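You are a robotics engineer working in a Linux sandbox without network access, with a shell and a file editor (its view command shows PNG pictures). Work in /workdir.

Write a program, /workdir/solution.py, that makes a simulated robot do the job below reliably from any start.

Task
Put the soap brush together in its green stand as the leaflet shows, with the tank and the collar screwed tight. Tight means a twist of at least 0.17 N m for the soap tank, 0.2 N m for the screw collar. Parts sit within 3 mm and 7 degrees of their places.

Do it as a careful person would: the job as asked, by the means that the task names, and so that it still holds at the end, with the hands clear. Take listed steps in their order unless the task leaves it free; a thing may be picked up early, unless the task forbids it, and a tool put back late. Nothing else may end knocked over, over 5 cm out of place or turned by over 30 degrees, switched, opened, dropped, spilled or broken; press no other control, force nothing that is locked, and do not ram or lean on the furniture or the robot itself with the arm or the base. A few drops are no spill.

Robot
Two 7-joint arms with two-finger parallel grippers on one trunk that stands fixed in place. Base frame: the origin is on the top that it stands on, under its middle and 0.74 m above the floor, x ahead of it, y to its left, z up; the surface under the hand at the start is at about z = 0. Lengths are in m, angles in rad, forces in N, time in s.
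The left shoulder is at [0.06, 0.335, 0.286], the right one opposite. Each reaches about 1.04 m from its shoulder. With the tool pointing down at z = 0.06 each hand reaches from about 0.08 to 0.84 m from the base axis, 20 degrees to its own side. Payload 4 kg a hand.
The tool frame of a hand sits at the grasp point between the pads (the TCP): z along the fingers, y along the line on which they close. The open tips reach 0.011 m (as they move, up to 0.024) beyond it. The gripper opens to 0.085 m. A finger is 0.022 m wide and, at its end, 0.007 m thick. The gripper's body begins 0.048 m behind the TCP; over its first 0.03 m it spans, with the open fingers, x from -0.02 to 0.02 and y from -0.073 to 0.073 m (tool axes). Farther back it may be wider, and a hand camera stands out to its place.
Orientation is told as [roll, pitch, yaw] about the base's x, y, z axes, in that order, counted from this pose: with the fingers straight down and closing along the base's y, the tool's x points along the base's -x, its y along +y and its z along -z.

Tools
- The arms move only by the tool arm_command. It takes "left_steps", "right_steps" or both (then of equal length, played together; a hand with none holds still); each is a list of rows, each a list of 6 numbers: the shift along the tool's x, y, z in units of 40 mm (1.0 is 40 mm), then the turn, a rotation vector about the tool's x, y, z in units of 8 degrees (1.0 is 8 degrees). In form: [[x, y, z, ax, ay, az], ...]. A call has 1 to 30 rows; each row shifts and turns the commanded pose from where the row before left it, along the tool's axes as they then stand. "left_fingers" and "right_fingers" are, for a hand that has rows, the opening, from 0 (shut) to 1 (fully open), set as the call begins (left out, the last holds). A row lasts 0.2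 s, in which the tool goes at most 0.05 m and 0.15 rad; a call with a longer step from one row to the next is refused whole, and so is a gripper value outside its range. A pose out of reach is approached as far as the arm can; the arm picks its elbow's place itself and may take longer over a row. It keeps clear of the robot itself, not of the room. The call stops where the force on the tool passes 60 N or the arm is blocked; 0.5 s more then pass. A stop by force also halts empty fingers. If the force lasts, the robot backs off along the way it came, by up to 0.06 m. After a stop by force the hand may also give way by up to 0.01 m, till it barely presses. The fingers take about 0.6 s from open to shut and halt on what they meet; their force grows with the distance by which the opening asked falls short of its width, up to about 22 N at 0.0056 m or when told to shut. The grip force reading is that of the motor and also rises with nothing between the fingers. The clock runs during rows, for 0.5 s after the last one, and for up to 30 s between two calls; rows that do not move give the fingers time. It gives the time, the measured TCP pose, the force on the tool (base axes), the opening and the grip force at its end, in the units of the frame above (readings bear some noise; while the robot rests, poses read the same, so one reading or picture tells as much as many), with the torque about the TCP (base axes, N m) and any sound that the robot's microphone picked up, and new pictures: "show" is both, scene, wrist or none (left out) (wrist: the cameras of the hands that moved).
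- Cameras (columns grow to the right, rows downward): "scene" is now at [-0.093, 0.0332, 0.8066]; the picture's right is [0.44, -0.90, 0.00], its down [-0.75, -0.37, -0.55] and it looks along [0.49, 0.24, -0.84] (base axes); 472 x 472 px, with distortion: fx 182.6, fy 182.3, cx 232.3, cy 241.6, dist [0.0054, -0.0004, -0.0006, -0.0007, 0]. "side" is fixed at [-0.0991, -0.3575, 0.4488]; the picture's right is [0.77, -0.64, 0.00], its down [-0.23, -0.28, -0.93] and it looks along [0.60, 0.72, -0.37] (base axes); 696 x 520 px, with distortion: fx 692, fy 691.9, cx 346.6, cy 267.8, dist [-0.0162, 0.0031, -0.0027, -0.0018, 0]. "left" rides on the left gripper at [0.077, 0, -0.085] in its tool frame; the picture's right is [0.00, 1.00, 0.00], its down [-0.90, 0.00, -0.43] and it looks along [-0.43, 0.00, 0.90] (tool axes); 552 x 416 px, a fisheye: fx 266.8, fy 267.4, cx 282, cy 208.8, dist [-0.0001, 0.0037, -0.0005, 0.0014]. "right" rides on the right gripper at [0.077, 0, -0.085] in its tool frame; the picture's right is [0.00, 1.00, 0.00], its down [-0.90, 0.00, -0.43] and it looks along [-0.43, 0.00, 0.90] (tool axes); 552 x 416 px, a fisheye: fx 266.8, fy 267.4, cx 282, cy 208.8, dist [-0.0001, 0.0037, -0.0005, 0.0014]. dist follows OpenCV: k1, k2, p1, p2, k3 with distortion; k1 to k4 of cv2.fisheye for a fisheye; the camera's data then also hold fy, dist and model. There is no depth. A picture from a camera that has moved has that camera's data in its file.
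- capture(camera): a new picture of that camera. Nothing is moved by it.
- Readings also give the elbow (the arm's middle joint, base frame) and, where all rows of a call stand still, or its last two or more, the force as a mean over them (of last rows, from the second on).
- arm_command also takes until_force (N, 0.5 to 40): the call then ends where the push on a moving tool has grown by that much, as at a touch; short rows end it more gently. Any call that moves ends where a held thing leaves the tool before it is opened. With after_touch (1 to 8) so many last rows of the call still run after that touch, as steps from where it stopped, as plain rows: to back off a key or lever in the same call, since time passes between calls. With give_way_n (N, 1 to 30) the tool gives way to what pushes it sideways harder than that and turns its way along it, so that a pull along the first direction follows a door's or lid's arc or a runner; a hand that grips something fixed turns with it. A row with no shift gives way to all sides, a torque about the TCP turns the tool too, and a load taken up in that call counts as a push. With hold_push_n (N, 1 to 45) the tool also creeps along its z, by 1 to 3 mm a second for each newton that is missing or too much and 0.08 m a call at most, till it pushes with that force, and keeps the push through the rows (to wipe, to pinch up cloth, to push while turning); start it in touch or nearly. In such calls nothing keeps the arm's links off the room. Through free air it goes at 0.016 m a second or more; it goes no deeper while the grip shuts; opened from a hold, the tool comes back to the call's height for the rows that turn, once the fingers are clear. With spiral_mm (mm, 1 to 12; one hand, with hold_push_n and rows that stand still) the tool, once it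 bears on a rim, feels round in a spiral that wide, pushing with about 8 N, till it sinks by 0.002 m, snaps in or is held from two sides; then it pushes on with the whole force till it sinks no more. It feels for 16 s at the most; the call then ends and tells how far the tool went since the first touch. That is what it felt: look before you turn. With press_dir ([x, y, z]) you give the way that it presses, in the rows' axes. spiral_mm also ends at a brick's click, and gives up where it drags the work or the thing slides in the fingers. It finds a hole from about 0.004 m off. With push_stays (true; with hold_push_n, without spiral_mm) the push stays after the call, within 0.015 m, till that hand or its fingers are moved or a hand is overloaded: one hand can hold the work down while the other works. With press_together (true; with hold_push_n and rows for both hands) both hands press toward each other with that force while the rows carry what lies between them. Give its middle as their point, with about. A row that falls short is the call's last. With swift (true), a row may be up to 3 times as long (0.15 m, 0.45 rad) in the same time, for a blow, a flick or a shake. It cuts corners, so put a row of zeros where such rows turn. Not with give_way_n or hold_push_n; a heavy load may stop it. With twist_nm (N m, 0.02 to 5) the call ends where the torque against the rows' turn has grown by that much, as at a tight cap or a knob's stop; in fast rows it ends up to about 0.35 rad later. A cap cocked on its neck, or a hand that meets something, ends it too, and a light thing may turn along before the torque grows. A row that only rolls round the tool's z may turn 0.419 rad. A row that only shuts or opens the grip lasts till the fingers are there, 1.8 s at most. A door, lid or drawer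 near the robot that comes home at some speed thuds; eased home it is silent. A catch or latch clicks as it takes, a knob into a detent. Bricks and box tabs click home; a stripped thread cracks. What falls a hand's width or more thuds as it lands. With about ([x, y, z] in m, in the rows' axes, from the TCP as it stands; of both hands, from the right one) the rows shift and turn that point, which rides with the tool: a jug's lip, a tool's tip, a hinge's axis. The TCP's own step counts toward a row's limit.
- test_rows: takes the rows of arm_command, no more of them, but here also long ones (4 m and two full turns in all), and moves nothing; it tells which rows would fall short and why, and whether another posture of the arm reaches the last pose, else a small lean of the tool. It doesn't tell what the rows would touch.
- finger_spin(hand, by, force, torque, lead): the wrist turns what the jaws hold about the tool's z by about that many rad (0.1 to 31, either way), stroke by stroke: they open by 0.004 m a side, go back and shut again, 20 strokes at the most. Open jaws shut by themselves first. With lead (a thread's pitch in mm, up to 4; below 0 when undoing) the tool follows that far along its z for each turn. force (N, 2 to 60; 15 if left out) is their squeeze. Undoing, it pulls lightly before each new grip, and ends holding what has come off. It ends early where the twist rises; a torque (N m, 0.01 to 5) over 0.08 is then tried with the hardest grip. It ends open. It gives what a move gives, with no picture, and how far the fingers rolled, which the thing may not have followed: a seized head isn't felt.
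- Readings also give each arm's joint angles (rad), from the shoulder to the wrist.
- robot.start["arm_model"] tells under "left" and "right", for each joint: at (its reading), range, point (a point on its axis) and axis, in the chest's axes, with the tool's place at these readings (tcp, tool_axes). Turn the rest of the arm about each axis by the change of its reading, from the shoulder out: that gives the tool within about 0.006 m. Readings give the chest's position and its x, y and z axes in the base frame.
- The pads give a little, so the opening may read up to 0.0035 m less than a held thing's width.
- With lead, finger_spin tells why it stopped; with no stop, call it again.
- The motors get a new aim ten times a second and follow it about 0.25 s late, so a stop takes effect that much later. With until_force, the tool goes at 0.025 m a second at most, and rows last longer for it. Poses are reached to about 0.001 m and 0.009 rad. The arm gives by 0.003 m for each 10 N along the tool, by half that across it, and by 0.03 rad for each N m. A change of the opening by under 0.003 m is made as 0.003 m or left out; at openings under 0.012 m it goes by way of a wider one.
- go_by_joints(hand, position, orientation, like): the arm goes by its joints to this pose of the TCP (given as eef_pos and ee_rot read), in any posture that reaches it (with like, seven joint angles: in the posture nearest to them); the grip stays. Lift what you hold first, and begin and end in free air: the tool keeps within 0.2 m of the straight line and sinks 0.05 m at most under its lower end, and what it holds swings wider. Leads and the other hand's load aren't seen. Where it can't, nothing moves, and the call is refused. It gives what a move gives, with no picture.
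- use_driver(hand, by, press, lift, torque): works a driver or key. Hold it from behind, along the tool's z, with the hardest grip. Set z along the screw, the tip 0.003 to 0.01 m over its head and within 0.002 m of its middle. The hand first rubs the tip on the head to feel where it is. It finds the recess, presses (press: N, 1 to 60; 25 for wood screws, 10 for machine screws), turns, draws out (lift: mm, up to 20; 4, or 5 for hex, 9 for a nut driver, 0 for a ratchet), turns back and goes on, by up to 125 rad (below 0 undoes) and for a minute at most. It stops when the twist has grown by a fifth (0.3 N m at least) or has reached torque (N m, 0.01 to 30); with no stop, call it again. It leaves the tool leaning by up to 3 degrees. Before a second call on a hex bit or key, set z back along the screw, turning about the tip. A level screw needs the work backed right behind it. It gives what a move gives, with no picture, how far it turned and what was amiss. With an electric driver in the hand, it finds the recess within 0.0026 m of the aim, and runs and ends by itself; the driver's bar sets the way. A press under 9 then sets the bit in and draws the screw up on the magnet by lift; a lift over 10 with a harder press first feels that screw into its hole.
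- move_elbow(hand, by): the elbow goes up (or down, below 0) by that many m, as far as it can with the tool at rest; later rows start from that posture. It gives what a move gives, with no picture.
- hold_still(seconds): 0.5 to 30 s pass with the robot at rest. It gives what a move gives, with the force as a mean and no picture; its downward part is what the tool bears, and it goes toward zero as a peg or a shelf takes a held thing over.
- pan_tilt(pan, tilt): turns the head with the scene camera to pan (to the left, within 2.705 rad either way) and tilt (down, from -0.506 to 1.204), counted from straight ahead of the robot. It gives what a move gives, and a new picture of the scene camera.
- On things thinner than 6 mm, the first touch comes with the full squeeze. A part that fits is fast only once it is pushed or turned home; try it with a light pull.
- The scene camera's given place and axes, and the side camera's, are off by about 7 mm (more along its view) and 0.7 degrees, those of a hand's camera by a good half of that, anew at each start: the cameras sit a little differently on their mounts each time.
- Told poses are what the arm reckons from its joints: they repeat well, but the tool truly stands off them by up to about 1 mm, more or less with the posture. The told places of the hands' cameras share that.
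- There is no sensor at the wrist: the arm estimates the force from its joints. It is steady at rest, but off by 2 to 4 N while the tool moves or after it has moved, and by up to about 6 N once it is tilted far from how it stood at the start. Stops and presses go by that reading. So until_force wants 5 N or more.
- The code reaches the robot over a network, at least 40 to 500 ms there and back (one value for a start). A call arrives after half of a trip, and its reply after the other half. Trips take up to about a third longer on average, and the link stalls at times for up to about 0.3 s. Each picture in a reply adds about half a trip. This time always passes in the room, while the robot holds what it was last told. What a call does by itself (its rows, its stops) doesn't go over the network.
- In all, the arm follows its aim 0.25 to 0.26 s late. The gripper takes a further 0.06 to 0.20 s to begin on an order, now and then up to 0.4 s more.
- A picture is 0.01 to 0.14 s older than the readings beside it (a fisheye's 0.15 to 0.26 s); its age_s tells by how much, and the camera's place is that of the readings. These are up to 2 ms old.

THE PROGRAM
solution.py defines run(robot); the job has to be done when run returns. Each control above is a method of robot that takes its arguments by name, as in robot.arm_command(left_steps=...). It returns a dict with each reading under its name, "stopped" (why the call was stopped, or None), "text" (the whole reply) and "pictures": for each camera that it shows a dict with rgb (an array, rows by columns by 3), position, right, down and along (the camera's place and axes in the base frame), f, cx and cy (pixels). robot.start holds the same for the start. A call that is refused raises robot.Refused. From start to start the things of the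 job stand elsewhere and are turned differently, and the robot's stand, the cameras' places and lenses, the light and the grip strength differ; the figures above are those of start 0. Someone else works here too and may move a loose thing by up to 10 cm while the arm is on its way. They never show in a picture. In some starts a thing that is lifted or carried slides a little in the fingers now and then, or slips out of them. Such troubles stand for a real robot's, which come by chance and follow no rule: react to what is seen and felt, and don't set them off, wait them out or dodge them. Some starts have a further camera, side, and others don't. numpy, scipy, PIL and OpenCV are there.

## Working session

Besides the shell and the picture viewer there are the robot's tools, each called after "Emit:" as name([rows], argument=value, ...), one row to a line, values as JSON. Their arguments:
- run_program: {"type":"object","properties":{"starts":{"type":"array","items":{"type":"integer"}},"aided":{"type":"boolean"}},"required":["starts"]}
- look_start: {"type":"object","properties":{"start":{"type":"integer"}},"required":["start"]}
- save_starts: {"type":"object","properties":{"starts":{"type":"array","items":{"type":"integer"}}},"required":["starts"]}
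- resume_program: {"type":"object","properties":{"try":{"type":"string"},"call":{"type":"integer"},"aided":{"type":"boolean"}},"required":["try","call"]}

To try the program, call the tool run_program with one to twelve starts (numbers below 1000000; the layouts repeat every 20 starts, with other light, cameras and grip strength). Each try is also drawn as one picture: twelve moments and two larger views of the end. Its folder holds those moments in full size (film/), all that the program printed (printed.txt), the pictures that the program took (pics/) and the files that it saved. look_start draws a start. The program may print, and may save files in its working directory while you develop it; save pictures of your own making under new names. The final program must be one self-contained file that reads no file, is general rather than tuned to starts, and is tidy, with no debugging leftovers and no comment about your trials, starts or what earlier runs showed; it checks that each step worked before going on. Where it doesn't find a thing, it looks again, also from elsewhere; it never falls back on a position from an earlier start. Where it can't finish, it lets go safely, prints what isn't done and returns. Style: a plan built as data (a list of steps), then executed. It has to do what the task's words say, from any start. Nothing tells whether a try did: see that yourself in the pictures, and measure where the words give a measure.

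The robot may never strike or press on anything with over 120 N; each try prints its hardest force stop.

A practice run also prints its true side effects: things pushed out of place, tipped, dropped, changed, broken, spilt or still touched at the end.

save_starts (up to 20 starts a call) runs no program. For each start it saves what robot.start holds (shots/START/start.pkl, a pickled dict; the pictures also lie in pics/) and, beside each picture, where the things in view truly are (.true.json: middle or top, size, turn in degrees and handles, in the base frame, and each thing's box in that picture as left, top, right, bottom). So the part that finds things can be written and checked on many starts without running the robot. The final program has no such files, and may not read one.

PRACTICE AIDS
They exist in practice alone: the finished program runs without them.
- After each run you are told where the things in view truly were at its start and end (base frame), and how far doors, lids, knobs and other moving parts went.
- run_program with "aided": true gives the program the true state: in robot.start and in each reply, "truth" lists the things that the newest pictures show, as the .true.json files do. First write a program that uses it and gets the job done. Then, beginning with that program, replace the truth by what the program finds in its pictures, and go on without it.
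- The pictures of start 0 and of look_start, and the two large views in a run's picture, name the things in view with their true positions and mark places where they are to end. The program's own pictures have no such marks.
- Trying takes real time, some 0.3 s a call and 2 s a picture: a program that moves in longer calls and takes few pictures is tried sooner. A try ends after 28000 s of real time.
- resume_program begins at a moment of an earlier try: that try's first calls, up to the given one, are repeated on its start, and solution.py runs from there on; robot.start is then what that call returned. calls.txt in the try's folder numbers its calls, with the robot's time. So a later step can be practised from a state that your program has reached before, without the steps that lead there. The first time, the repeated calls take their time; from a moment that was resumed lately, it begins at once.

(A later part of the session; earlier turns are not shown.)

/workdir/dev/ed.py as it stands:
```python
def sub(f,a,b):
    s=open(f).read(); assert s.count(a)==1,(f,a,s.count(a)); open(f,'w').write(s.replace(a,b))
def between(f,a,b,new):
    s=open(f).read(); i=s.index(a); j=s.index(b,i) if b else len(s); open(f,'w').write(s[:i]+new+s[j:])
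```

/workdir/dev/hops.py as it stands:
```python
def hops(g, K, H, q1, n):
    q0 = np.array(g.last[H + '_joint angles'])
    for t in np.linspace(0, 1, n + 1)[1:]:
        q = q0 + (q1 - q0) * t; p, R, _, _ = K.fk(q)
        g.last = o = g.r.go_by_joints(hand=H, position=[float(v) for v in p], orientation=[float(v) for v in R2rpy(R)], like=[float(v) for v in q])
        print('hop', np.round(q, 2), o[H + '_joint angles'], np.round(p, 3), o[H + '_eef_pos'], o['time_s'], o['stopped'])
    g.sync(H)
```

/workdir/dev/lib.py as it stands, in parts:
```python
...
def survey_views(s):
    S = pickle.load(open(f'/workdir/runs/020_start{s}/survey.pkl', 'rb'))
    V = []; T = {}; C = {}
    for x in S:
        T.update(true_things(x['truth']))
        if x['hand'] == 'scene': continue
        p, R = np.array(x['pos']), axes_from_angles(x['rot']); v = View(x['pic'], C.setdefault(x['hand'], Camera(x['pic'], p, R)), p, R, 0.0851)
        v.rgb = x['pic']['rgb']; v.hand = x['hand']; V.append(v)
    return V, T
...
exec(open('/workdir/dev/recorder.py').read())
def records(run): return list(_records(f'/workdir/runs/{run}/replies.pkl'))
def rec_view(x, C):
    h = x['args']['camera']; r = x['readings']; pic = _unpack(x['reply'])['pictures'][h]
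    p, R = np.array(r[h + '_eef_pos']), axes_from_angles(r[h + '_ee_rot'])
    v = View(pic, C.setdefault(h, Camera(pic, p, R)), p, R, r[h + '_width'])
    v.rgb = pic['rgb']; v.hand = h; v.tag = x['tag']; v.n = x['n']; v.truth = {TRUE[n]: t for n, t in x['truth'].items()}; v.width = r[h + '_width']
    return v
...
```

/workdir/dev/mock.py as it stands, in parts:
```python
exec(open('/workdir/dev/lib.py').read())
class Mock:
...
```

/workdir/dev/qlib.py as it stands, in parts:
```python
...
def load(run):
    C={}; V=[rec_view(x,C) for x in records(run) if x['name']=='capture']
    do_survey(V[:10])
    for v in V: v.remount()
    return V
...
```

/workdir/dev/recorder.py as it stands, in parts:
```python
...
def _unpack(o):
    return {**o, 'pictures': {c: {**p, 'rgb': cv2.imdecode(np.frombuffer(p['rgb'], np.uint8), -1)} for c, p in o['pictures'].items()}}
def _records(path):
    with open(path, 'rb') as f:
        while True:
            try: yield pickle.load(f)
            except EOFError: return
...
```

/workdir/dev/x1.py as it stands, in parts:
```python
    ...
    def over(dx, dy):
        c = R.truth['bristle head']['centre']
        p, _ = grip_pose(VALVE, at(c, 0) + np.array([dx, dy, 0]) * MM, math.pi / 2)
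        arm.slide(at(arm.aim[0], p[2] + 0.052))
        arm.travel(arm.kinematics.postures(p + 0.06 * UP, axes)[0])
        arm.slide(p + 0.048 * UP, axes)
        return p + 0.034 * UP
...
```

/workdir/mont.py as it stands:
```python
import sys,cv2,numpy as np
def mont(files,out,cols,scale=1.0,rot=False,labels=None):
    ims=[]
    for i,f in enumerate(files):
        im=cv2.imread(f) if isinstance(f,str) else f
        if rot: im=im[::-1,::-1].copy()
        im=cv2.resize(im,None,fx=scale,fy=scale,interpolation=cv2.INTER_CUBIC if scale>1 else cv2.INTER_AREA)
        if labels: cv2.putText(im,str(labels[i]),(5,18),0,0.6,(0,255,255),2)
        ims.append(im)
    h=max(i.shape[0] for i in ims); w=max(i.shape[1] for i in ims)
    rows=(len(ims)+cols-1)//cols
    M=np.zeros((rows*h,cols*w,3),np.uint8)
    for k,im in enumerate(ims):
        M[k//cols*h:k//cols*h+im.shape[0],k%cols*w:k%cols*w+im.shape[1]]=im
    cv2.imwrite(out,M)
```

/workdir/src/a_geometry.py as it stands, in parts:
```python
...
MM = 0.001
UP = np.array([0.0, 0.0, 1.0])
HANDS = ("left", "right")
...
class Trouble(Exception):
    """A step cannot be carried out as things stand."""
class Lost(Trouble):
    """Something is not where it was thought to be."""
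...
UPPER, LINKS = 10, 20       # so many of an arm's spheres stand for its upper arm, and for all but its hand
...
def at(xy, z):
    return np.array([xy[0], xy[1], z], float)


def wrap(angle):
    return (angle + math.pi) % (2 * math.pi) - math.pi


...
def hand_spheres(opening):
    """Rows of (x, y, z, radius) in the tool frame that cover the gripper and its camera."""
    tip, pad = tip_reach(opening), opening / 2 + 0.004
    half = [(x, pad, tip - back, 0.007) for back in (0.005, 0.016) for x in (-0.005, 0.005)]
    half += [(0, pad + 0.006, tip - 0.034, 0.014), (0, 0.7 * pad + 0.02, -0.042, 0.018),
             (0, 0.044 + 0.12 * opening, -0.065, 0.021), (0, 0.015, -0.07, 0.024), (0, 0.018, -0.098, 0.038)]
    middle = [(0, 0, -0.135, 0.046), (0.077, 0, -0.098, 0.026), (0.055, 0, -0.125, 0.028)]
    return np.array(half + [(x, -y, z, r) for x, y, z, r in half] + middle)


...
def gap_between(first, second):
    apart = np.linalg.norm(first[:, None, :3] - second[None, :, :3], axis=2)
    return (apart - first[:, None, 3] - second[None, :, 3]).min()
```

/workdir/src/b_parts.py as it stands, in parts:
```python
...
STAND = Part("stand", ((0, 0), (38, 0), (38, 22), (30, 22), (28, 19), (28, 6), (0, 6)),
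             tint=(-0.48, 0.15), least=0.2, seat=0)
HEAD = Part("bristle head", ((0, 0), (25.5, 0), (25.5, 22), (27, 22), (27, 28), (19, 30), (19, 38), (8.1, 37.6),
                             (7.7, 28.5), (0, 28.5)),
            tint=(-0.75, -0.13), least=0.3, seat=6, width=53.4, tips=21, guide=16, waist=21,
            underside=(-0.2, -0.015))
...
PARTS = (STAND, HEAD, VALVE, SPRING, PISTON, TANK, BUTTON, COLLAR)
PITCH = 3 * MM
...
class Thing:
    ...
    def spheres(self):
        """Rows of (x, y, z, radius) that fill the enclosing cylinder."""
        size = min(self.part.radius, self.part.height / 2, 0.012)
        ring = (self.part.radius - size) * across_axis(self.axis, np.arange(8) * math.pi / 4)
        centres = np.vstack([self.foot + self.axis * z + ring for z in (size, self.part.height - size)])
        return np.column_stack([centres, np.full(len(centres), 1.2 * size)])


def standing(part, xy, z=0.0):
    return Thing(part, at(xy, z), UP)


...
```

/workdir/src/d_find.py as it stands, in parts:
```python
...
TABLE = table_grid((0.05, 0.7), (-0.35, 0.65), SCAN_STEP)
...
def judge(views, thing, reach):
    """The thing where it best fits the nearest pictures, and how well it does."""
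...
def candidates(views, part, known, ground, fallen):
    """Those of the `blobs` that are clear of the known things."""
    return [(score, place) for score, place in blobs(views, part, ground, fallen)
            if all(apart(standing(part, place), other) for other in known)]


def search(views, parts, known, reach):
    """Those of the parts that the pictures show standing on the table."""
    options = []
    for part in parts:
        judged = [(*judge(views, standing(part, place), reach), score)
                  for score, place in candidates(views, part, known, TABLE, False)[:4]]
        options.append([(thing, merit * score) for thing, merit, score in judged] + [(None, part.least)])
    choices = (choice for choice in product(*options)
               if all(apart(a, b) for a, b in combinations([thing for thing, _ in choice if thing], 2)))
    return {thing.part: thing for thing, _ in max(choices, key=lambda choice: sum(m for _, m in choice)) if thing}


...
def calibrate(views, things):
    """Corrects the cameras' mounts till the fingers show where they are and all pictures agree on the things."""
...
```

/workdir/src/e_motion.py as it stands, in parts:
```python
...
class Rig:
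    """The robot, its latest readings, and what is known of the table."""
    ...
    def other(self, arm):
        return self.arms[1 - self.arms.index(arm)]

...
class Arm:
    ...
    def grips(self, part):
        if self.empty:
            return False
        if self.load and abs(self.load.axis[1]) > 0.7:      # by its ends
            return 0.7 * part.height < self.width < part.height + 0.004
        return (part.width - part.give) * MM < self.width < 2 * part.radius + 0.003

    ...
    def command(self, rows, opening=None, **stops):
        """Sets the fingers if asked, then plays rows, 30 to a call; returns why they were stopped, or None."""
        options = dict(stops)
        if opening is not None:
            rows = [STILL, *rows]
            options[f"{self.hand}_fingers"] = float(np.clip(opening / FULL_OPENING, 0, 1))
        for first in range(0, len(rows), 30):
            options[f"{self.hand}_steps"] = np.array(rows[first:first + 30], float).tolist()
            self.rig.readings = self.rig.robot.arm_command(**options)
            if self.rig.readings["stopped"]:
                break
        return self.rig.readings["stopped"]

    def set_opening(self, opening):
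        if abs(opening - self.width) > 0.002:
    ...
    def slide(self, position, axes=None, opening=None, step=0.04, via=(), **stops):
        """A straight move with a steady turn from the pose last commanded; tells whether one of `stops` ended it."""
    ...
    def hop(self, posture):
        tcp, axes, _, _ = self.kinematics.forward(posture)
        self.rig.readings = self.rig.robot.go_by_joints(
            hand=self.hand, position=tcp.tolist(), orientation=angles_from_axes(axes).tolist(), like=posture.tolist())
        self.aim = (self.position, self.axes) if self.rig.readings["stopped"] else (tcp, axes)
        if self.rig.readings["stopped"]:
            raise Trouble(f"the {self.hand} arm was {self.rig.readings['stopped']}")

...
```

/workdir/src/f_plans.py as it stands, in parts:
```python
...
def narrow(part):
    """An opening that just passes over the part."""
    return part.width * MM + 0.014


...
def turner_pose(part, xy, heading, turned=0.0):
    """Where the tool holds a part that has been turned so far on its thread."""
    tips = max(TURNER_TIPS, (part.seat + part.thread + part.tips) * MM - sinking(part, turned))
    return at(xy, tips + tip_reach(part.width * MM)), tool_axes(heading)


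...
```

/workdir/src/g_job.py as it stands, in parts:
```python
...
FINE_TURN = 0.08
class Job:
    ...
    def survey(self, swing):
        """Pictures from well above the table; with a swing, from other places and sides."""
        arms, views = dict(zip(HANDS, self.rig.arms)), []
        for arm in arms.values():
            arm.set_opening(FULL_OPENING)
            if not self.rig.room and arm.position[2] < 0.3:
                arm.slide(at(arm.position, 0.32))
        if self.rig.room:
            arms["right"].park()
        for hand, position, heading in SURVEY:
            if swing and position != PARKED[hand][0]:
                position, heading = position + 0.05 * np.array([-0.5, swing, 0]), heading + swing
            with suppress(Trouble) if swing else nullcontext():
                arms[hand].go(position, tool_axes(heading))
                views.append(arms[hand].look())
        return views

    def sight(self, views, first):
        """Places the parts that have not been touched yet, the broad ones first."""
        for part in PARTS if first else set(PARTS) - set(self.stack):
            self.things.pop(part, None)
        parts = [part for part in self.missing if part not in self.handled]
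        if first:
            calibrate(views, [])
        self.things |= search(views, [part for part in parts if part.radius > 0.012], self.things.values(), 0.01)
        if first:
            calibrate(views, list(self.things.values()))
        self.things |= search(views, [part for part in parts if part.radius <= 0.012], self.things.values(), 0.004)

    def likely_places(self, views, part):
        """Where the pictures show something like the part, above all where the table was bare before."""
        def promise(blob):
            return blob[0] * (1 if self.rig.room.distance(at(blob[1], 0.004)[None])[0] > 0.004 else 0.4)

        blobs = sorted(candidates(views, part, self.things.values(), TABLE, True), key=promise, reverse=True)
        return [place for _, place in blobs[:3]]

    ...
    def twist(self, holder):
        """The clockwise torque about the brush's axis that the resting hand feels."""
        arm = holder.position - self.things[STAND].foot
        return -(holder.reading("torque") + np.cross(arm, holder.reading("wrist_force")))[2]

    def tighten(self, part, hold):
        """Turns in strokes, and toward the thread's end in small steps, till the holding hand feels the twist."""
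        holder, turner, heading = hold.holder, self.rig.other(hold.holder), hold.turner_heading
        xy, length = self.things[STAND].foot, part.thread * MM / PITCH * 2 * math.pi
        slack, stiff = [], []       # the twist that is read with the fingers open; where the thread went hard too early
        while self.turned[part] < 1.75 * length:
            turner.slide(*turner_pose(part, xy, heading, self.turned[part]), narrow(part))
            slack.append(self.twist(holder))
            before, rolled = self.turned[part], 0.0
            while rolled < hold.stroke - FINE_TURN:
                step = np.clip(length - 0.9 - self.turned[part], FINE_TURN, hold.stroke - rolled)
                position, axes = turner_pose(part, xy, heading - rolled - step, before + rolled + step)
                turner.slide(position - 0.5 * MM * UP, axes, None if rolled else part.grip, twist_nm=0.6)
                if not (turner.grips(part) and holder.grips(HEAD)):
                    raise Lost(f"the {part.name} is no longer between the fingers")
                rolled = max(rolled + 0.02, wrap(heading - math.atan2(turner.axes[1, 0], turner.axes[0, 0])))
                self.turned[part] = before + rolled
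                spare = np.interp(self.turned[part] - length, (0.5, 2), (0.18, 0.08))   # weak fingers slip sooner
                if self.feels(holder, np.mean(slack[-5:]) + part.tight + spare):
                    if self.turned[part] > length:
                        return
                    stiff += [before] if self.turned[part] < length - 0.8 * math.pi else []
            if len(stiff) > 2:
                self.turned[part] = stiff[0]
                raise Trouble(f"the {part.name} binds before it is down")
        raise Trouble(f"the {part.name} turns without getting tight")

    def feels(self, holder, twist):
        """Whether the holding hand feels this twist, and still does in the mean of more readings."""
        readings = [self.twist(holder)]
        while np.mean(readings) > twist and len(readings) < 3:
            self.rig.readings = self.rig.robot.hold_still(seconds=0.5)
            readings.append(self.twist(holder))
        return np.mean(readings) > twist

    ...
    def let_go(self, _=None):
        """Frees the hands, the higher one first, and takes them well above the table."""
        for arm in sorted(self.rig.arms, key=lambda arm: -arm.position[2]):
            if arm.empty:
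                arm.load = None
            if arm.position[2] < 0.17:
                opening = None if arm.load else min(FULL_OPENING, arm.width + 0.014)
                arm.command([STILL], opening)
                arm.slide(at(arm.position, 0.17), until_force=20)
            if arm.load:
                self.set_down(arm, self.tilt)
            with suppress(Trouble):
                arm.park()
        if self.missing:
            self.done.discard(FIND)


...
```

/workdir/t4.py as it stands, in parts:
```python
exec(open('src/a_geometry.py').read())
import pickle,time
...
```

```bash
cd /workdir && cat > dev/r1.py <<'EOF'
exec(open('/workdir/dev/lib.py').read())
import types
rows=[]
for run in sorted(os.listdir('/workdir/runs')):
    if run[:3]<'029' or not os.path.exists(f'/workdir/runs/{run}/replies.pkl'): continue
    try: R=records(run)
    except Exception as e: continue
    st=_unpack(R[0]['reply']); rig=Rig(types.SimpleNamespace(start=st)); last=st
    for x in R[1:]:
        if x['name']=='go_by_joints':
            h=x['args']['hand']; arm=rig.arms[HANDS.index(h)]; o=rig.other(arm); rig.readings=last
            q0,q1=arm.joints,np.array(x['args']['like']); oa=o.spheres(o.joints)
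            def gaps(q):
                s=arm.spheres(q); own=rig.trunk[21:29] if h=='left' else rig.trunk[29:]; oth=rig.trunk[29:] if h=='left' else rig.trunk[21:29]
                return [gap_between(s[UPPER:LINKS],rig.trunk[:21]),gap_between(s[LINKS:],rig.trunk[:21]),gap_between(s[UPPER:LINKS],oth),gap_between(s[LINKS:],oth),gap_between(s[UPPER+3:],own),gap_between(s,oa),gap_between(s[:UPPER],rig.trunk[:21])]
            g=gaps(q1); ref=x['reply'] is None
            path=np.min([gaps(q) for q in np.linspace(q0,q1,5)],axis=0) if ref else g
            rows.append((run,x['n'],h,ref,np.array(g),path,q0,q1,np.array(x['args']['position'])))
        if x.get('readings'): last={**last,**x['readings']}
pickle.dump(rows,open('/tmp/hops.pkl','wb'))
np.set_printoptions(linewidth=200,precision=2,suppress=True)
seen=set()
for r in rows:
    if r[3] and (k:=(r[0],tuple(r[7].round(1)))) not in seen: seen.add(k); print(r[0],r[1],r[2][0],(r[4]*1000).round().astype(int),(r[5]*1000).round().astype(int),(r[8]*1000).round().astype(int),r[7])
A=np.array([r[4] for r in rows if not r[3]]); print(len(A)); print((np.sort(A,axis=0)[:8]*1000).round())
EOF
python dev/r1.py
```

```text
029_start22 127 r [114 271  63  50 414 -20 110] [114 271  63  50 378 -20 110] [220 288 170] [ 1.32  0.91  0.    0.88 -0.    1.36  0.63]
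029_start22 158 r [115 266  83  27 423 -28 112] [115 266  83  27 386 -28 112] [220 287 220] [ 1.32  0.88  0.    0.77 -0.    1.49  0.98]
029_start22 272 r [231 496 382 361 403 -15 208] [231 496 382 361 359 -15 208] [566 203 284] [0.92 0.74 0.12 0.96 0.06 0.97 1.21]
029_start22 300 r [114 239  62  36 414 -81 110] [114 239  62  36 377 -81 110] [219 288 170] [ 1.32  0.91  0.    0.88 -0.    1.36  2.9 ]
032_start56 37 l [151 315 237 247 276 209 170] [151 303 234 204 276 181 170] [ 426 -188  271] [ 1.15  0.44 -0.01  1.88 -1.51 -0.44  0.23]
032_start56 38 l [153 303 217 228 276 202 164] [153 303 217 204 276 184 164] [ 403 -199  208] [ 1.14  0.52 -0.03  1.89 -1.47 -0.36  0.13]
033_start66 289 r [ 53 211 -20 -43 413 -56  56] [ 53 211 -20 -43 378 -56  56] [ 96 298 197] [ 1.51  0.86  0.    0.88  0.    1.4  -2.3 ]
033_start66 291 r [ 53 212  55  -8 432 -46  57] [ 53 212  55  -8 379 -46  57] [ 96 298 280] [ 1.51  0.85  0.    0.64  0.    1.65 -2.3 ]
033_start66 435 r [ 50 212 -21 -45 412 -56  54] [ 50 212 -21 -45 376 -56  54] [ 90 296 197] [ 1.52  0.85  0.    0.9   0.    1.39 -2.57]
033_start66 437 r [ 50 216  54 -11 430 -45  55] [ 50 216  54 -11 377 -45  55] [ 90 296 280] [ 1.52  0.84  0.    0.66  0.    1.64 -2.57]
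033_start66 439 r [ 47 216 112   4 448 -34  50] [ 47 216 112   4 396 -34  50] [ 90 296 340] [ 1.52  0.9   0.    0.35  0.    1.9  -2.57]
033_start66 522 r [ 52 210  -1 -40 418 -52  56] [ 52 210  -1 -40 418 -52  56] [ 94 298 220] [ 1.51  0.85  0.    0.83  0.    1.46 -2.3 ]
033_start66 524 r [ 25 213 127  12 413 -29  74] [ 25 203 127  12 413 -29  74] [123 308 361] [ 1.61  0.64  0.03  0.85  0.25  1.42 -2.3 ]
033_start66 526 r [ 86 236 117   4 403  -1 108] [ 86 213 117   4 403  -1 108] [150 314 328] [ 1.43  0.63  0.01  0.95 -0.02  1.28 -2.3 ]
033_start66 590 r [ 49 229 -66 -59 413 -78  45] [ 49 229 -66 -59 376 -78  45] [102 322  83] [ 1.5   1.02  0.    0.91  0.    1.21 -1.77]
033_start66 592 r [ 57 189 119  -5 434 -34  68] [ 57 189 119  -5 412 -34  68] [ 99 272 340] [ 1.5   0.78  0.    0.59  0.    1.78 -1.77]
033_start66 596 r [ 56 210  33 -26 426 -49  59] [ 56 151  33 -26 426 -49  59] [101 298 256] [ 1.5   0.84  0.    0.73  0.    1.57 -1.77]
033_start66 617 r [ 49 210 113   7 448 -37  52] [ 49 210 113   7 415 -37  52] [ 94 296 340] [ 1.51  0.9   0.    0.34  0.    1.9  -2.3 ]
033_start66 619 r [ 53 210  55  -9 431 -44  57] [ 53 210  55  -9 415 -44  57] [ 94 296 280] [ 1.51  0.84  0.    0.66  0.    1.64 -2.3 ]
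033_start66 683 r [ 50 230 -65 -60 418 -77  47] [ 50 230 -65 -60 385 -77  47] [102 322 130] [ 1.5   0.98  0.    0.85  0.    1.31 -1.77]
033_start66 1089 r [ 48 232 217  80 432 -45  87] [ 48 232 140  74 425 -45  85] [121 338 459] [ 1.55  0.62  0.03  0.59  0.12  1.49 -1.82]
033_start66 1349 r [ 38 153  37   2 407 -14  59] [ 38 121  37   2 378 -14  59] [ 91 229 246] [ 1.56  0.76  0.01  0.93  0.07  1.59 -2.36]
033_start66 1572 r [ 50 230 -46 -59 423 -71  49] [ 50 230 -46 -59 389 -71  49] [102 322 170] [ 1.5   0.95  0.    0.78  0.    1.41 -1.77]
033_start66 1748 r [ 85 302  95   0 410 -41  99] [ 85 302  95   0 367 -41  99] [152 411 335] [ 1.42  0.7  -0.03  0.89 -0.01  1.01 -2.25]
033_start66 1816 r [ 81 253  55  17 417  -7  83] [ 81 253  55  17 368  -7  83] [156 323 248] [ 1.43  0.81  0.1   0.83 -0.15  1.38 -1.64]
033_start66 1819 r [ 53 203 -12 -41 384 -44  73] [ 53 203 -12 -41 384 -44  73] [102 300 191] [ 1.51  0.74 -0.    1.14  0.02  1.1  -1.67]
033_start66 1824 r [ 92 248  35  -9 421 -19  90] [ 92 219  35  -9 399 -19  90] [125 332 231] [ 1.39  0.86  0.04  0.79 -0.25  1.4  -1.73]
036_start92 447 r [ 19 128  34  17 326  20  86] [ 19 128  34  17 307  20  86] [ 82 216 130] [ 1.61  0.64  0.    1.57  0.21  0.8  -0.96]
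036_start92 450 r [ 20 127  35  17 323  28  76] [ 20 127  35  17 322  28  76] [ 82 216 104] [ 1.61  0.68  0.    1.6   0.22  0.73 -0.98]
036_start92 465 r [ 96 139  32  13 347  20 113] [ 96 139  32  13 334  20 113] [ 90 218 130] [ 1.4   0.71  0.    1.43 -0.24  0.99  1.61]
036_start92 475 r [ 96 138  32  14 344  28 109] [ 96 138  30  11 344  14 109] [ 90 218 104] [ 1.4   0.75  0.    1.46 -0.25  0.93  1.63]
6057
[[-10.  -7.   9.  10.  19.  -1.  -9.]
 [  4.  -4.  10.  11.  21.   0.  -2.]
 [  4.  -3.  19.  13.  22.   1.   1.]
 [  5.  -3.  21.  14.  23.   4.   3.]
 [  5.  -3.  21.  15.  25.   6.   3.]
 [  5.  -3.  22.  24.  26.   9.   5.]
 [  5.  -3.  22.  30.  27.  13.   6.]
 [  5.  -3.  22.  31.  29.  13.   7.]]
```

```bash
cd /workdir && python - <<'EOF'
import pickle,numpy as np
np.set_printoptions(linewidth=200,precision=2,suppress=True)
rows=pickle.load(open('/tmp/hops.pkl','rb'))
for r in rows:
    if (r[0] in('036_start92','030_start52')) and min(r[4][2:4])<0.045 or (not r[3] and min(r[4][2:4])<0.03): print(r[0],r[1],r[2][0],'REF' if r[3] else 'ok ',(r[4]*1000).round().astype(int),(r[8]*1000).round().astype(int),r[7])
print()
for r in rows:
    if not r[3] and min(r[4][[0,1,6]])<0.004: print(r[0],r[1],r[2][0],'REF' if r[3] else 'ok ',(r[4]*1000).round().astype(int),(r[8]*1000).round().astype(int),r[7])
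EOF
```

```text
030_start48 310 r ok  [ 72 157  27  24 362  22  95] [125 220 162] [ 1.45  0.7   0.    1.32  0.    1.12 -1.71]
030_start51 178 r ok  [ 95 202  43  14 395  25  94] [187 265 170] [1.36 0.82 0.   1.05 0.   1.27 2.95]
030_start51 314 r ok  [ 95 202  50  15 398  18  95] [187 264 189] [1.36 0.8  0.   1.02 0.   1.32 2.95]
030_start52 195 r ok  [ 29  81  44  37 317  39  90] [ 84 217 130] [1.55 0.61 0.   1.63 0.07 0.7  2.85]
030_start52 196 r ok  [ 29  82  45  38 313  38  81] [ 84 217 106] [1.55 0.65 0.   1.66 0.08 0.64 2.84]
031_start46 36 l ok  [ 19 136  21 141 321  50   3] [278 -52  81] [ 1.63  1.14  0.    1.51  0.91  1.53 -2.74]
031_start46 42 l ok  [  6 141  21 140 323  27  -2] [278 -52 130] [ 1.66  1.04  0.05  1.54  0.88  1.55 -2.67]
032_start46 36 l ok  [ 21 138  22 144 321  50   6] [281 -51  84] [ 1.63  1.14  0.    1.52  0.91  1.53 -2.74]
032_start46 42 l ok  [ 11 144  22 145 322  28   3] [283 -50 130] [ 1.65  1.04  0.04  1.55  0.89  1.55 -2.67]
034_start76 121 r ok  [ 16 205  27 100 336  51   5] [329 190  82] [ 1.61  1.12  0.    1.55  1.37  1.28 -2.65]
034_start76 126 r ok  [ 10 209  28 100 330  29   7] [329 190 130] [ 1.62  1.02  0.02  1.58  1.34  1.27 -2.57]
034_start76 391 r ok  [ 27 267  27 193 405  25   1] [369  58 130] [ 1.6   1.37  0.81  0.92  0.21  1.77 -2.12]
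035_start84 67 r ok  [ 91 192  30  30 365  22 102] [156 235 110] [ 1.4   0.8   0.    1.3  -0.    1.04 -1.4 ]
035_start84 120 r ok  [ 18 137  19  76 353  13  32] [246 126 146] [ 1.56  1.06 -0.3   1.41  1.12  1.73 -2.64]
035_start84 178 r ok  [ 35 169  22 131 331  14  53] [303  98 138] [ 1.52  0.95 -0.13  1.56  1.06  1.47 -2.42]
036_start92 447 r REF [ 19 128  34  17 326  20  86] [ 82 216 130] [ 1.61  0.64  0.    1.57  0.21  0.8  -0.96]
036_start92 450 r REF [ 20 127  35  17 323  28  76] [ 82 216 104] [ 1.61  0.68  0.    1.6   0.22  0.73 -0.98]
036_start92 453 r REF [ 20 127  35  17 323  28  76] [ 82 216 104] [ 1.61  0.68  0.    1.6   0.22  0.73 -0.98]
036_start92 456 r ok  [ 25 117  75  35 335  30 122] [ 89 195 219] [ 1.61  0.51 -0.    1.5   0.2   1.04 -0.88]
036_start92 457 r REF [ 20 127  35  17 323  28  76] [ 82 216 104] [ 1.61  0.68  0.    1.6   0.22  0.73 -0.98]
036_start92 458 r ok  [ 27 118 112  44 351  36 137] [ 88 195 280] [ 1.61  0.46 -0.02  1.37  0.2   1.21 -0.86]
036_start92 465 r REF [ 96 139  32  13 347  20 113] [ 90 218 130] [ 1.4   0.71  0.    1.43 -0.24  0.99  1.61]
036_start92 468 r REF [ 96 139  32  13 347  20 113] [ 90 218 130] [ 1.4   0.71  0.    1.43 -0.24  0.99  1.61]
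036_start92 471 r REF [ 96 139  32  13 347  20 113] [ 90 218 130] [ 1.4   0.71  0.    1.43 -0.24  0.99  1.61]
036_start92 474 r ok  [ 97 141  38  13 354  15 120] [ 90 218 170] [ 1.4   0.67  0.    1.38 -0.23  1.09  1.58]
036_start92 475 r REF [ 96 138  32  14 344  28 109] [ 90 218 104] [ 1.4   0.75  0.    1.46 -0.25  0.93  1.63]
036_start92 486 r REF [ 20 127  35  17 323  28  76] [ 82 216 104] [ 1.61  0.68  0.    1.6   0.22  0.73 -0.98]
036_start92 488 r REF [ 20 127  35  17 323  28  76] [ 82 216 104] [ 1.61  0.68  0.    1.6   0.22  0.73 -0.98]
036_start92 492 r REF [ 20 127  35  17 323  28  76] [ 82 216 104] [ 1.61  0.68  0.    1.6   0.22  0.73 -0.98]
036_start92 496 r ok  [ 21  91  71  35 299  33 126] [ -2 219 172] [ 1.59  0.5  -0.01  1.74 -0.26  0.58 -1.11]
036_start92 497 r REF [ 20 127  35  17 323  28  76] [ 82 216 104] [ 1.61  0.68  0.    1.6   0.22  0.73 -0.98]
036_start92 498 r ok  [ 28  90 119  43 326  36 162] [ -3 218 280] [ 1.62  0.37  0.02  1.55 -0.19  0.89 -1.21]
036_start92 505 r ok  [ 54 132   9  10 354   6  84] [ 86 220 130] [ 1.52  0.73  0.    1.38 -0.    1.03 -2.05]
036_start92 506 r ok  [ 53 131  10  11 351   4  79] [ 86 220 105] [ 1.52  0.76  0.    1.41 -0.    0.97 -2.05]

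031_start46 36 l ok  [ 19 136  21 141 321  50   3] [278 -52  81] [ 1.63  1.14  0.    1.51  0.91  1.53 -2.74]
031_start46 42 l ok  [  6 141  21 140 323  27  -2] [278 -52 130] [ 1.66  1.04  0.05  1.54  0.88  1.55 -2.67]
032_start46 42 l ok  [ 11 144  22 145 322  28   3] [283 -50 130] [ 1.65  1.04  0.04  1.55  0.89  1.55 -2.67]
032_start46 342 r ok  [-10 107  38 187 249  41  -9] [249 -29 130] [ 1.69  1.02  0.14  1.63  0.63  1.55 -2.73]
033_start76 143 l ok  [  8  -2 247 230 197 219 205] [ 50   8 220] [1.6  0.14 0.   2.01 0.   0.99 2.33]
033_start76 144 l ok  [  5  -3 241 230 197 219 195] [ 50   8 199] [1.6  0.18 0.   2.05 0.   0.92 2.33]
033_start76 294 l ok  [  5  -3 241 230 197 219 195] [ 50   8 199] [1.6  0.18 0.   2.05 0.   0.92 2.33]
033_start76 343 r ok  [  5  -2 236 224 202 218 202] [ 50  -2 199] [ 1.6   0.19  0.    2.04 -0.    0.92  2.33]
033_start76 455 l ok  [  8  -2 247 230 197 219 205] [ 50   8 220] [1.6  0.14 0.   2.01 0.   0.99 2.33]
033_start76 456 l ok  [  5  -3 241 230 197 219 195] [ 50   8 199] [1.6  0.18 0.   2.05 0.   0.92 2.33]
033_start76 499 l ok  [  5  -2 234 204 222 200 189] [ 50   0 199] [1.6  0.19 0.   2.03 0.   0.92 0.76]
033_start76 510 l ok  [  5  -4 243 232 195 221 196] [ 50  10 199] [1.6  0.17 0.   2.06 0.   0.91 2.33]
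033_start76 548 l ok  [  5  -2 234 204 222 200 189] [ 50   0 199] [1.6  0.19 0.   2.03 0.   0.92 0.76]
033_start76 654 l ok  [  8   0 239 205 222 200 200] [ 50   0 220] [1.6  0.16 0.   1.99 0.   0.99 0.76]
033_start76 655 l ok  [  5  -2 234 204 222 200 189] [ 50   0 199] [1.6  0.19 0.   2.03 0.   0.92 0.76]
033_start76 767 l ok  [  5  -3 241 230 197 219 195] [ 50   8 199] [1.6  0.18 0.   2.05 0.   0.92 2.33]
033_start76 829 l ok  [  5  -2 232 202 224 197 187] [ 50  -2 199] [1.6  0.2  0.   2.02 0.   0.92 0.76]
033_start76 933 l ok  [  5  -3 241 230 197 219 195] [ 50   8 199] [1.6  0.18 0.   2.05 0.   0.92 2.33]
033_start76 973 l ok  [  5  -2 234 204 222 200 189] [ 50   0 199] [1.6  0.19 0.   2.03 0.   0.92 0.76]
033_start76 1090 l ok  [  5  -3 241 230 197 219 195] [ 50   8 199] [1.6  0.18 0.   2.05 0.   0.92 2.33]
033_start76 1136 r ok  [  5  -2 236 224 202 218 202] [ 50  -2 199] [ 1.6   0.19  0.    2.04 -0.    0.92  2.33]
034_start76 224 l ok  [  4  -7 219 221 199 202 166] [ 50 -10 171] [1.6  0.26 0.   2.05 0.   0.83 2.59]
034_start76 391 r ok  [ 27 267  27 193 405  25   1] [369  58 130] [ 1.6   1.37  0.81  0.92  0.21  1.77 -2.12]
```

View /workdir/runs/036_start92/film.png

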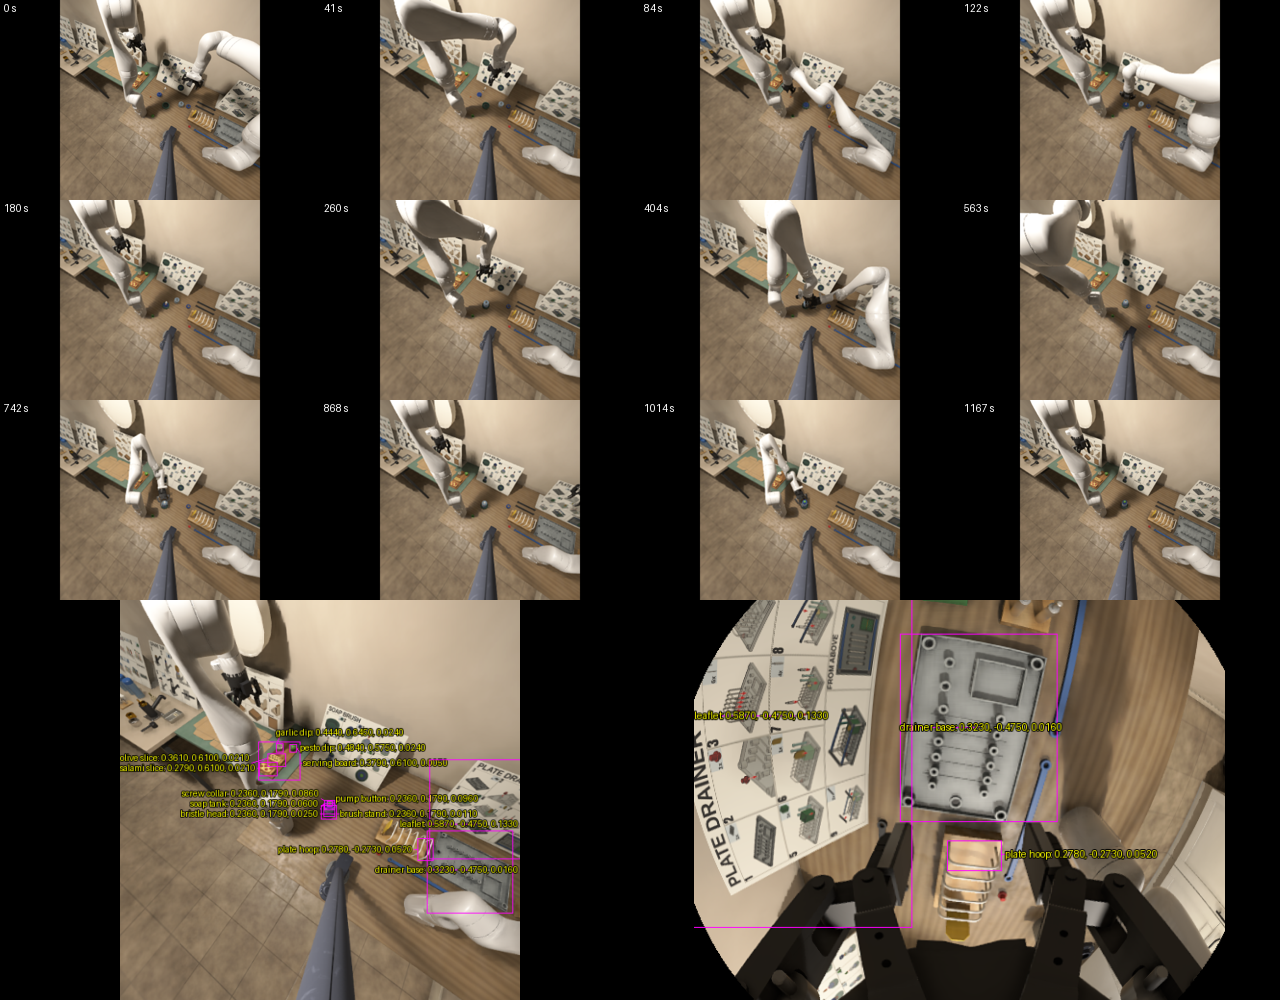

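```bash
cd /workdir && python - <<'EOF'
exec(open('/workdir/dev/lib.py').read())
import types
np.set_printoptions(linewidth=220,precision=2,suppress=True)
rows=pickle.load(open('/tmp/hops.pkl','rb'))
rigs={}
for r in rows:
    if r[4][3]<0.04 and r[0]!='033_start66':
        if r[0] not in rigs: rigs[r[0]]=Rig(types.SimpleNamespace(start=_unpack(next(_records(f'/workdir/runs/{r[0]}/replies.pkl'))['reply'])))
        rig=rigs[r[0]]; arm=rig.arms[HANDS.index(r[2])]; s=arm.spheres(r[7],0.047)[LINKS:]; oth=rig.trunk[29:] if r[2]=='left' else rig.trunk[21:29]
        g=np.array([gap_between(x[None],oth) for x in s])*1000
        print(r[0],r[1],'REF' if r[3] else 'ok ','fingers %.0f body %.0f flange %.0f cam %.0f %.0f'%(min(g[:7].min(),g[9:16].min()),min(g[7:9].min(),g[16:18].min()),g[18],g[19],g[20]),'cam at',(s[19,:3]*1000).round(), 'other %.0f'%(r[4][5]*1000))
EOF
```

```text
029_start22 69 ok  fingers 35 body 49 flange 59 cam 95 86 cam at [238. 318. 223.] other 39
029_start22 158 REF fingers 69 body 63 flange 72 cam 27 46 cam at [169. 345. 318.] other -28
029_start22 215 REF fingers 69 body 63 flange 72 cam 27 45 cam at [168. 345. 318.] other -28
029_start22 300 REF fingers 39 body 52 flange 62 cam 84 78 cam at [182. 221. 268.] other -81
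030_start42 70 ok  fingers 34 body 48 flange 58 cam 94 84 cam at [237. 317. 223.] other 39
030_start48 41 ok  fingers 40 body 54 flange 64 cam 94 84 cam at [238. 336. 222.] other 59
030_start48 128 ok  fingers 43 body 53 flange 70 cam 125 113 cam at [238. 228. 318.] other 36
030_start48 129 ok  fingers 42 body 52 flange 61 cam 124 108 cam at [238. 228. 259.] other 50
030_start48 140 ok  fingers 34 body 48 flange 58 cam 90 81 cam at [196. 228. 230.] other 50
030_start48 181 ok  fingers 35 body 50 flange 67 cam 105 98 cam at [111. 154. 318.] other 25
030_start48 182 ok  fingers 35 body 49 flange 58 cam 105 92 cam at [111. 154. 268.] other 39
030_start48 310 ok  fingers 24 body 24 flange 28 cam 110 89 cam at [199. 200. 260.] other 22
030_start48 338 ok  fingers 39 body 51 flange 67 cam 120 109 cam at [127. 143. 318.] other 28
030_start48 339 ok  fingers 39 body 50 flange 60 cam 120 104 cam at [127. 143. 287.] other 23
030_start51 133 ok  fingers 36 body 49 flange 58 cam 77 73 cam at [217. 373. 218.] other 28
030_start51 178 ok  fingers 18 body 32 flange 41 cam 88 75 cam at [157. 194. 268.] other 25
030_start51 314 ok  fingers 18 body 32 flange 44 cam 89 76 cam at [157. 193. 287.] other 18
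030_start52 195 ok  fingers 39 body 37 flange 42 cam 127 110 cam at [ 60. 125. 211.] other 39
030_start52 196 ok  fingers 40 body 38 flange 43 cam 127 109 cam at [ 60. 125. 187.] other 38
035_start84 67 ok  fingers 30 body 31 flange 36 cam 116 96 cam at [233. 235. 208.] other 22
035_start86 118 ok  fingers 42 body 36 flange 38 cam 125 103 cam at [224. 205. 231.] other 30
035_start89 63 ok  fingers 37 body 52 flange 63 cam 70 68 cam at [180. 240. 221.] other 55
036_start88 40 ok  fingers 39 body 54 flange 64 cam 92 83 cam at [236. 332. 218.] other 60
036_start88 193 ok  fingers 35 body 49 flange 67 cam 104 97 cam at [112. 155. 318.] other 24
036_start88 194 ok  fingers 34 body 48 flange 58 cam 104 91 cam at [112. 155. 267.] other 39
036_start88 331 ok  fingers 39 body 50 flange 66 cam 120 108 cam at [125. 143. 318.] other 28
036_start88 332 ok  fingers 38 body 49 flange 59 cam 120 104 cam at [125. 143. 287.] other 26
036_start92 447 REF fingers 17 body 24 flange 34 cam 18 22 cam at [122. 256. 241.] other 20
036_start92 450 REF fingers 18 body 25 flange 35 cam 17 22 cam at [122. 256. 215.] other 28
036_start92 453 REF fingers 18 body 25 flange 35 cam 17 22 cam at [122. 256. 215.] other 28
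036_start92 456 ok  fingers 38 body 44 flange 60 cam 35 48 cam at [123. 239. 330.] other 30
036_start92 457 REF fingers 18 body 25 flange 35 cam 17 22 cam at [122. 256. 215.] other 28
036_start92 465 REF fingers 13 body 22 flange 32 cam 23 24 cam at [ 36. 233. 241.] other 20
036_start92 468 REF fingers 13 body 22 flange 32 cam 23 24 cam at [ 36. 233. 241.] other 20
036_start92 471 REF fingers 13 body 22 flange 32 cam 23 24 cam at [ 36. 233. 241.] other 20
036_start92 474 ok  fingers 13 body 22 flange 32 cam 23 24 cam at [ 36. 233. 281.] other 15
036_start92 475 REF fingers 14 body 23 flange 33 cam 21 24 cam at [ 36. 233. 215.] other 28
036_start92 486 REF fingers 18 body 25 flange 35 cam 17 22 cam at [122. 256. 215.] other 28
036_start92 488 REF fingers 18 body 25 flange 35 cam 17 22 cam at [122. 256. 215.] other 28
036_start92 492 REF fingers 18 body 25 flange 35 cam 17 22 cam at [122. 256. 215.] other 28
036_start92 496 ok  fingers 35 body 46 flange 62 cam 45 56 cam at [ 87. 210. 259.] other 33
036_start92 497 REF fingers 18 body 25 flange 35 cam 17 22 cam at [122. 256. 215.] other 28
036_start92 505 ok  fingers 10 body 10 flange 15 cam 96 75 cam at [152. 181. 228.] other 6
036_start92 506 ok  fingers 11 body 12 flange 16 cam 97 75 cam at [152. 181. 203.] other 4
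```

```bash
cd /workdir && cat > /tmp/e.py <<'EOF'
exec(open('/workdir/dev/ed.py').read())
A,D,E,G='src/a_geometry.py','src/d_find.py','src/e_motion.py','src/g_job.py'
sub(A,'(0.077, 0, -0.098, 0.026)','(0.077, 0, -0.098, 0.036)')
between(D,'def search(views, parts, known, reach):','    choices = (','''def search(views, parts, known, reach, last_seen):
    """Those of the parts that the pictures show standing on the table; in doubt, where they were last seen."""
    def stayed(thing):
        return thing.part in last_seen and np.linalg.norm((thing.middle - last_seen[thing.part].middle)[:2]) < 0.015

    options = []
    for part in parts:
        judged = [(*judge(views, standing(part, place), reach), score)
                  for score, place in candidates(views, part, known, TABLE, False)[:4]]
        options.append([(thing, merit * score * (1 + stayed(thing))) for thing, merit, score in judged]
                       + [(None, part.least)])
''')
between(G,'    def sight(self, views, first):','    def likely_places','''    def sight(self, views, first):
        """Places the loose parts, the broad ones first, but for those that may have fallen over."""
        loose = [part for part in PARTS if first or part not in self.stack]
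        last_seen = {part: self.things.pop(part) for part in loose if part in self.things}
        for broad in (True, False):
            if first:
                calibrate(views, list(self.things.values()))
            self.things |= search(views, [part for part in loose if (part.radius > 0.012) == broad],
                                  self.things.values(), 0.01 if broad else 0.004, {} if first else last_seen)
        for part in self.handled.intersection(loose):
            self.things.pop(part, None)

''')
sub(E,'''            if self.rig.readings["stopped"]:
                break
''','''            if self.rig.readings["stopped"]:
                other = self.rig.other(self)
                other.aim = (other.position, other.axes)
                break
''')
between(G,'    def tighten(self, part, hold):','    def feels(','''    def tighten(self, part, hold):
        """Turns in strokes, and toward the thread's end in small steps, till either hand feels the twist."""
        holder, turner, heading = hold.holder, self.rig.other(hold.holder), hold.turner_heading
        xy, length = self.things[STAND].foot, part.thread * MM / PITCH * 2 * math.pi
        slack, stiff = [], []       # the twists read with the fingers open; where the last steps that went hard began
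        while self.turned[part] < 1.75 * length:
            turner.slide(*turner_pose(part, xy, heading, self.turned[part]), narrow(part))
            slack.append(self.twist(holder))
            before, rolled = self.turned[part], 0.0
            while rolled < hold.stroke - FINE_TURN:
                step = np.clip(length - 0.9 - self.turned[part], FINE_TURN, hold.stroke - rolled)
                position, axes = turner_pose(part, xy, heading - rolled - step, before + rolled + step)
                stopped = turner.slide(position - 0.5 * MM * UP, axes, None if rolled else part.grip, twist_nm=0.6)
                if not (turner.grips(part) and holder.grips(HEAD)):
                    raise Lost(f"the {part.name} is no longer between the fingers")
                rolled = max(rolled + 0.02, wrap(heading - math.atan2(turner.axes[1, 0], turner.axes[0, 0])))
                self.turned[part], to_go = before + rolled, length - before - rolled
                spare = np.interp(-to_go, (0.5, 2), (0.18, 0.08))       # weak fingers slip sooner
                hard = stopped or self.feels(holder, np.mean(slack[-5:]) + part.tight + spare)
                stiff = [*stiff, before] if hard else []
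                if len(stiff) > 2 and to_go > 0.8 * math.pi:
                    self.turned[part] = stiff[0]
                    raise Trouble(f"the {part.name} binds before it is down")
                if len(stiff) > 2 or hard and to_go < 0:
                    return
        raise Trouble(f"the {part.name} turns without getting tight")

''')
sub(G,'''                arm.slide(at(arm.position, 0.17), until_force=20)
''','''                with suppress(Trouble):
                    arm.slide(at(arm.position, 0.17), until_force=20)
''')
EOF
python /tmp/e.py && sed -n 60,80p dev/lib.py && dev/build.sh && python dev/mock.py dev/rooms.pkl $(seq 0 19) | grep -v "^The brush"
```

```text
def do_survey(V):
    calibrate(V,[])
    F=search(V,[p for p in PARTS if p.radius>0.012],[],0.01)
    calibrate(V,list(F.values()))
    F.update(search(V,[p for p in PARTS if p not in F],list(F.values()),0.004))
    return F
1744 solution.py
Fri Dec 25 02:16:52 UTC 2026
0 t=644 calls 254 pics 44 cpu 4 r(0.20)11 l15 r(0.20)12 l14 l17 HOLD-r44/q3=0.0,q5=0.1,s1.1 hops6 l15 hops6 l17 HOLD-r47/q3=0.0,q5=0.1,s1.1
1 t=553 calls 220 pics 44 cpu 5 l17 l16 l17 l18 l18 HOLD-l38/q3=0.0,q5=0.8,s1.1 l16 l17 HOLD-l44/q3=0.0,q5=0.8,s1.1
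2 t=692 calls 289 pics 44 cpu 10 r15 r18 r17 r18 r18 HOLD-l29/q3=0.0,q5=2.6,s0.6 hops6 r16 hops7 r17 HOLD-l29/q3=0.0,q5=2.6,s0.6 hops6 hops6
3 t=578 calls 231 pics 44 cpu 5 l17 l17 l16 r16 r18 HOLD-r42/q3=0.0,q5=-0.6,s1.1 hops6 r17 hops6 r17 HOLD-r41/q3=0.0,q5=-0.6,s1.1 hops6 hops7
4 t=651 calls 260 pics 44 cpu 5 l17 r16 r17 r17 r18 HOLD-l32/q3=0.3,q5=0.5,s1.1 l17 l16 HOLD-r37/q3=0.0,q5=-1.1,s0.6
5 t=591 calls 228 pics 44 cpu 5 l17 r16 r18 r(-0.20)11 r17 HOLD-l43/q3=-0.6,q5=-0.0,s1.1 l17 l17 HOLD-l43/q3=-0.6,q5=-0.0,s1.1
6 t=575 calls 229 pics 44 cpu 5 l17 l(-0.20)12 l17 l18 r15 HOLD-r47/q3=0.0,q5=-0.1,s1.1 hops6 r18 r18 HOLD-r47/q3=0.0,q5=-0.1,s1.1 hops6 hops6
7 t=602 calls 237 pics 44 cpu 5 l17 l16 l16 l17 l17 HOLD-r41/q3=-0.3,q5=-0.4,s1.1 hops7 hops7 r18 r18 HOLD-r44/q3=-0.3,q5=-0.4,s1.1 hops7 hops7
8 t=662 calls 254 pics 44 cpu 10 r(0.35)8 r18 r(0.20)13 r(0.35)11 r18 HOLD-l31/q3=-0.3,q5=2.8,s1.1 hops8 r15 hops7 r17 HOLD-l30/q3=-0.3,q5=2.8,s1.1 hops7 hops6 hops6
9 t=603 calls 238 pics 44 cpu 4 l17 l18 r(0.20)12 r(0.20)14 l16 HOLD-r44/q3=0.0,q5=-0.4,s1.1 hops6 l16 hops6 l17 HOLD-r47/q3=0.0,q5=-0.1,s1.1 hops6
10 t=623 calls 237 pics 44 cpu 5 l16 l17 l16 l17 l17 HOLD-r24/q3=0.0,q5=-0.7,s1.1 hops8 hops7 r17 r17 HOLD-l24/q3=-0.3,q5=-0.4,s1.1
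11 t=733 calls 294 pics 44 cpu 8 r15 r17 r16 r17 r17 HOLD-l12/q3=0.0,q5=2.7,s0.6 hops9 r15 hops7 r17 HOLD-l10/q3=0.0,q5=2.7,s0.6 hops11 hops6
12 t=669 calls 271 pics 44 cpu 5 r16 r18 r17 r16 r18 HOLD-r36/q3=0.0,q5=-1.3,s0.6 r(-0.20)13 r16 HOLD-l37/q3=-0.6,q5=-0.4,s0.6
13 t=569 calls 224 pics 44 cpu 4 l17 l(0.20)13 l17 l18 l17 HOLD-r44/q3=0.0,q5=0.1,s1.1 l16 l18 HOLD-r43/q3=0.0,q5=0.1,s1.1
14 t=691 calls 274 pics 44 cpu 4 r15 r16 r16 r18 r17 HOLD-l28/q3=-0.3,q5=-0.4,s0.6 r16 r17 HOLD-l38/q3=-0.3,q5=-0.4,s0.6
15 t=582 calls 228 pics 44 cpu 5 r16 r17 r(-0.20)12 r18 r17 HOLD-r44/q3=0.3,q5=0.4,s1.1 r18 r18 HOLD-r44/q3=0.3,q5=0.5,s1.1 hops6
16 t=558 calls 224 pics 44 cpu 5 l17 l17 l17 l18 l18 HOLD-r46/q3=0.0,q5=0.2,s1.1 hops6 r18 r17 HOLD-r46/q3=0.0,q5=-0.2,s1.1 hops6 hops6
17 t=600 calls 236 pics 44 cpu 6 r14 r17 r17 r17 r17 HOLD-r27/q3=0.0,q5=0.9,s1.1 hops7 r17 hops7 r16 HOLD-r29/q3=0.0,q5=1.0,s1.1 hops7
18 t=581 calls 231 pics 44 cpu 6 l16 l15 l17 l17 l17 HOLD-l39/q3=-0.3,q5=-0.2,s1.1 l17 l17 HOLD-l39/q3=-0.3,q5=-0.2,s1.1 hops6 hops6
19 t=590 calls 225 pics 44 cpu 5 r16 r16 r18 r17 r18 HOLD-l38/q3=-0.6,q5=-0.0,s1.1 l17 l17 HOLD-r47/q3=0.0,q5=0.0,s1.1 hops6 hops6
```

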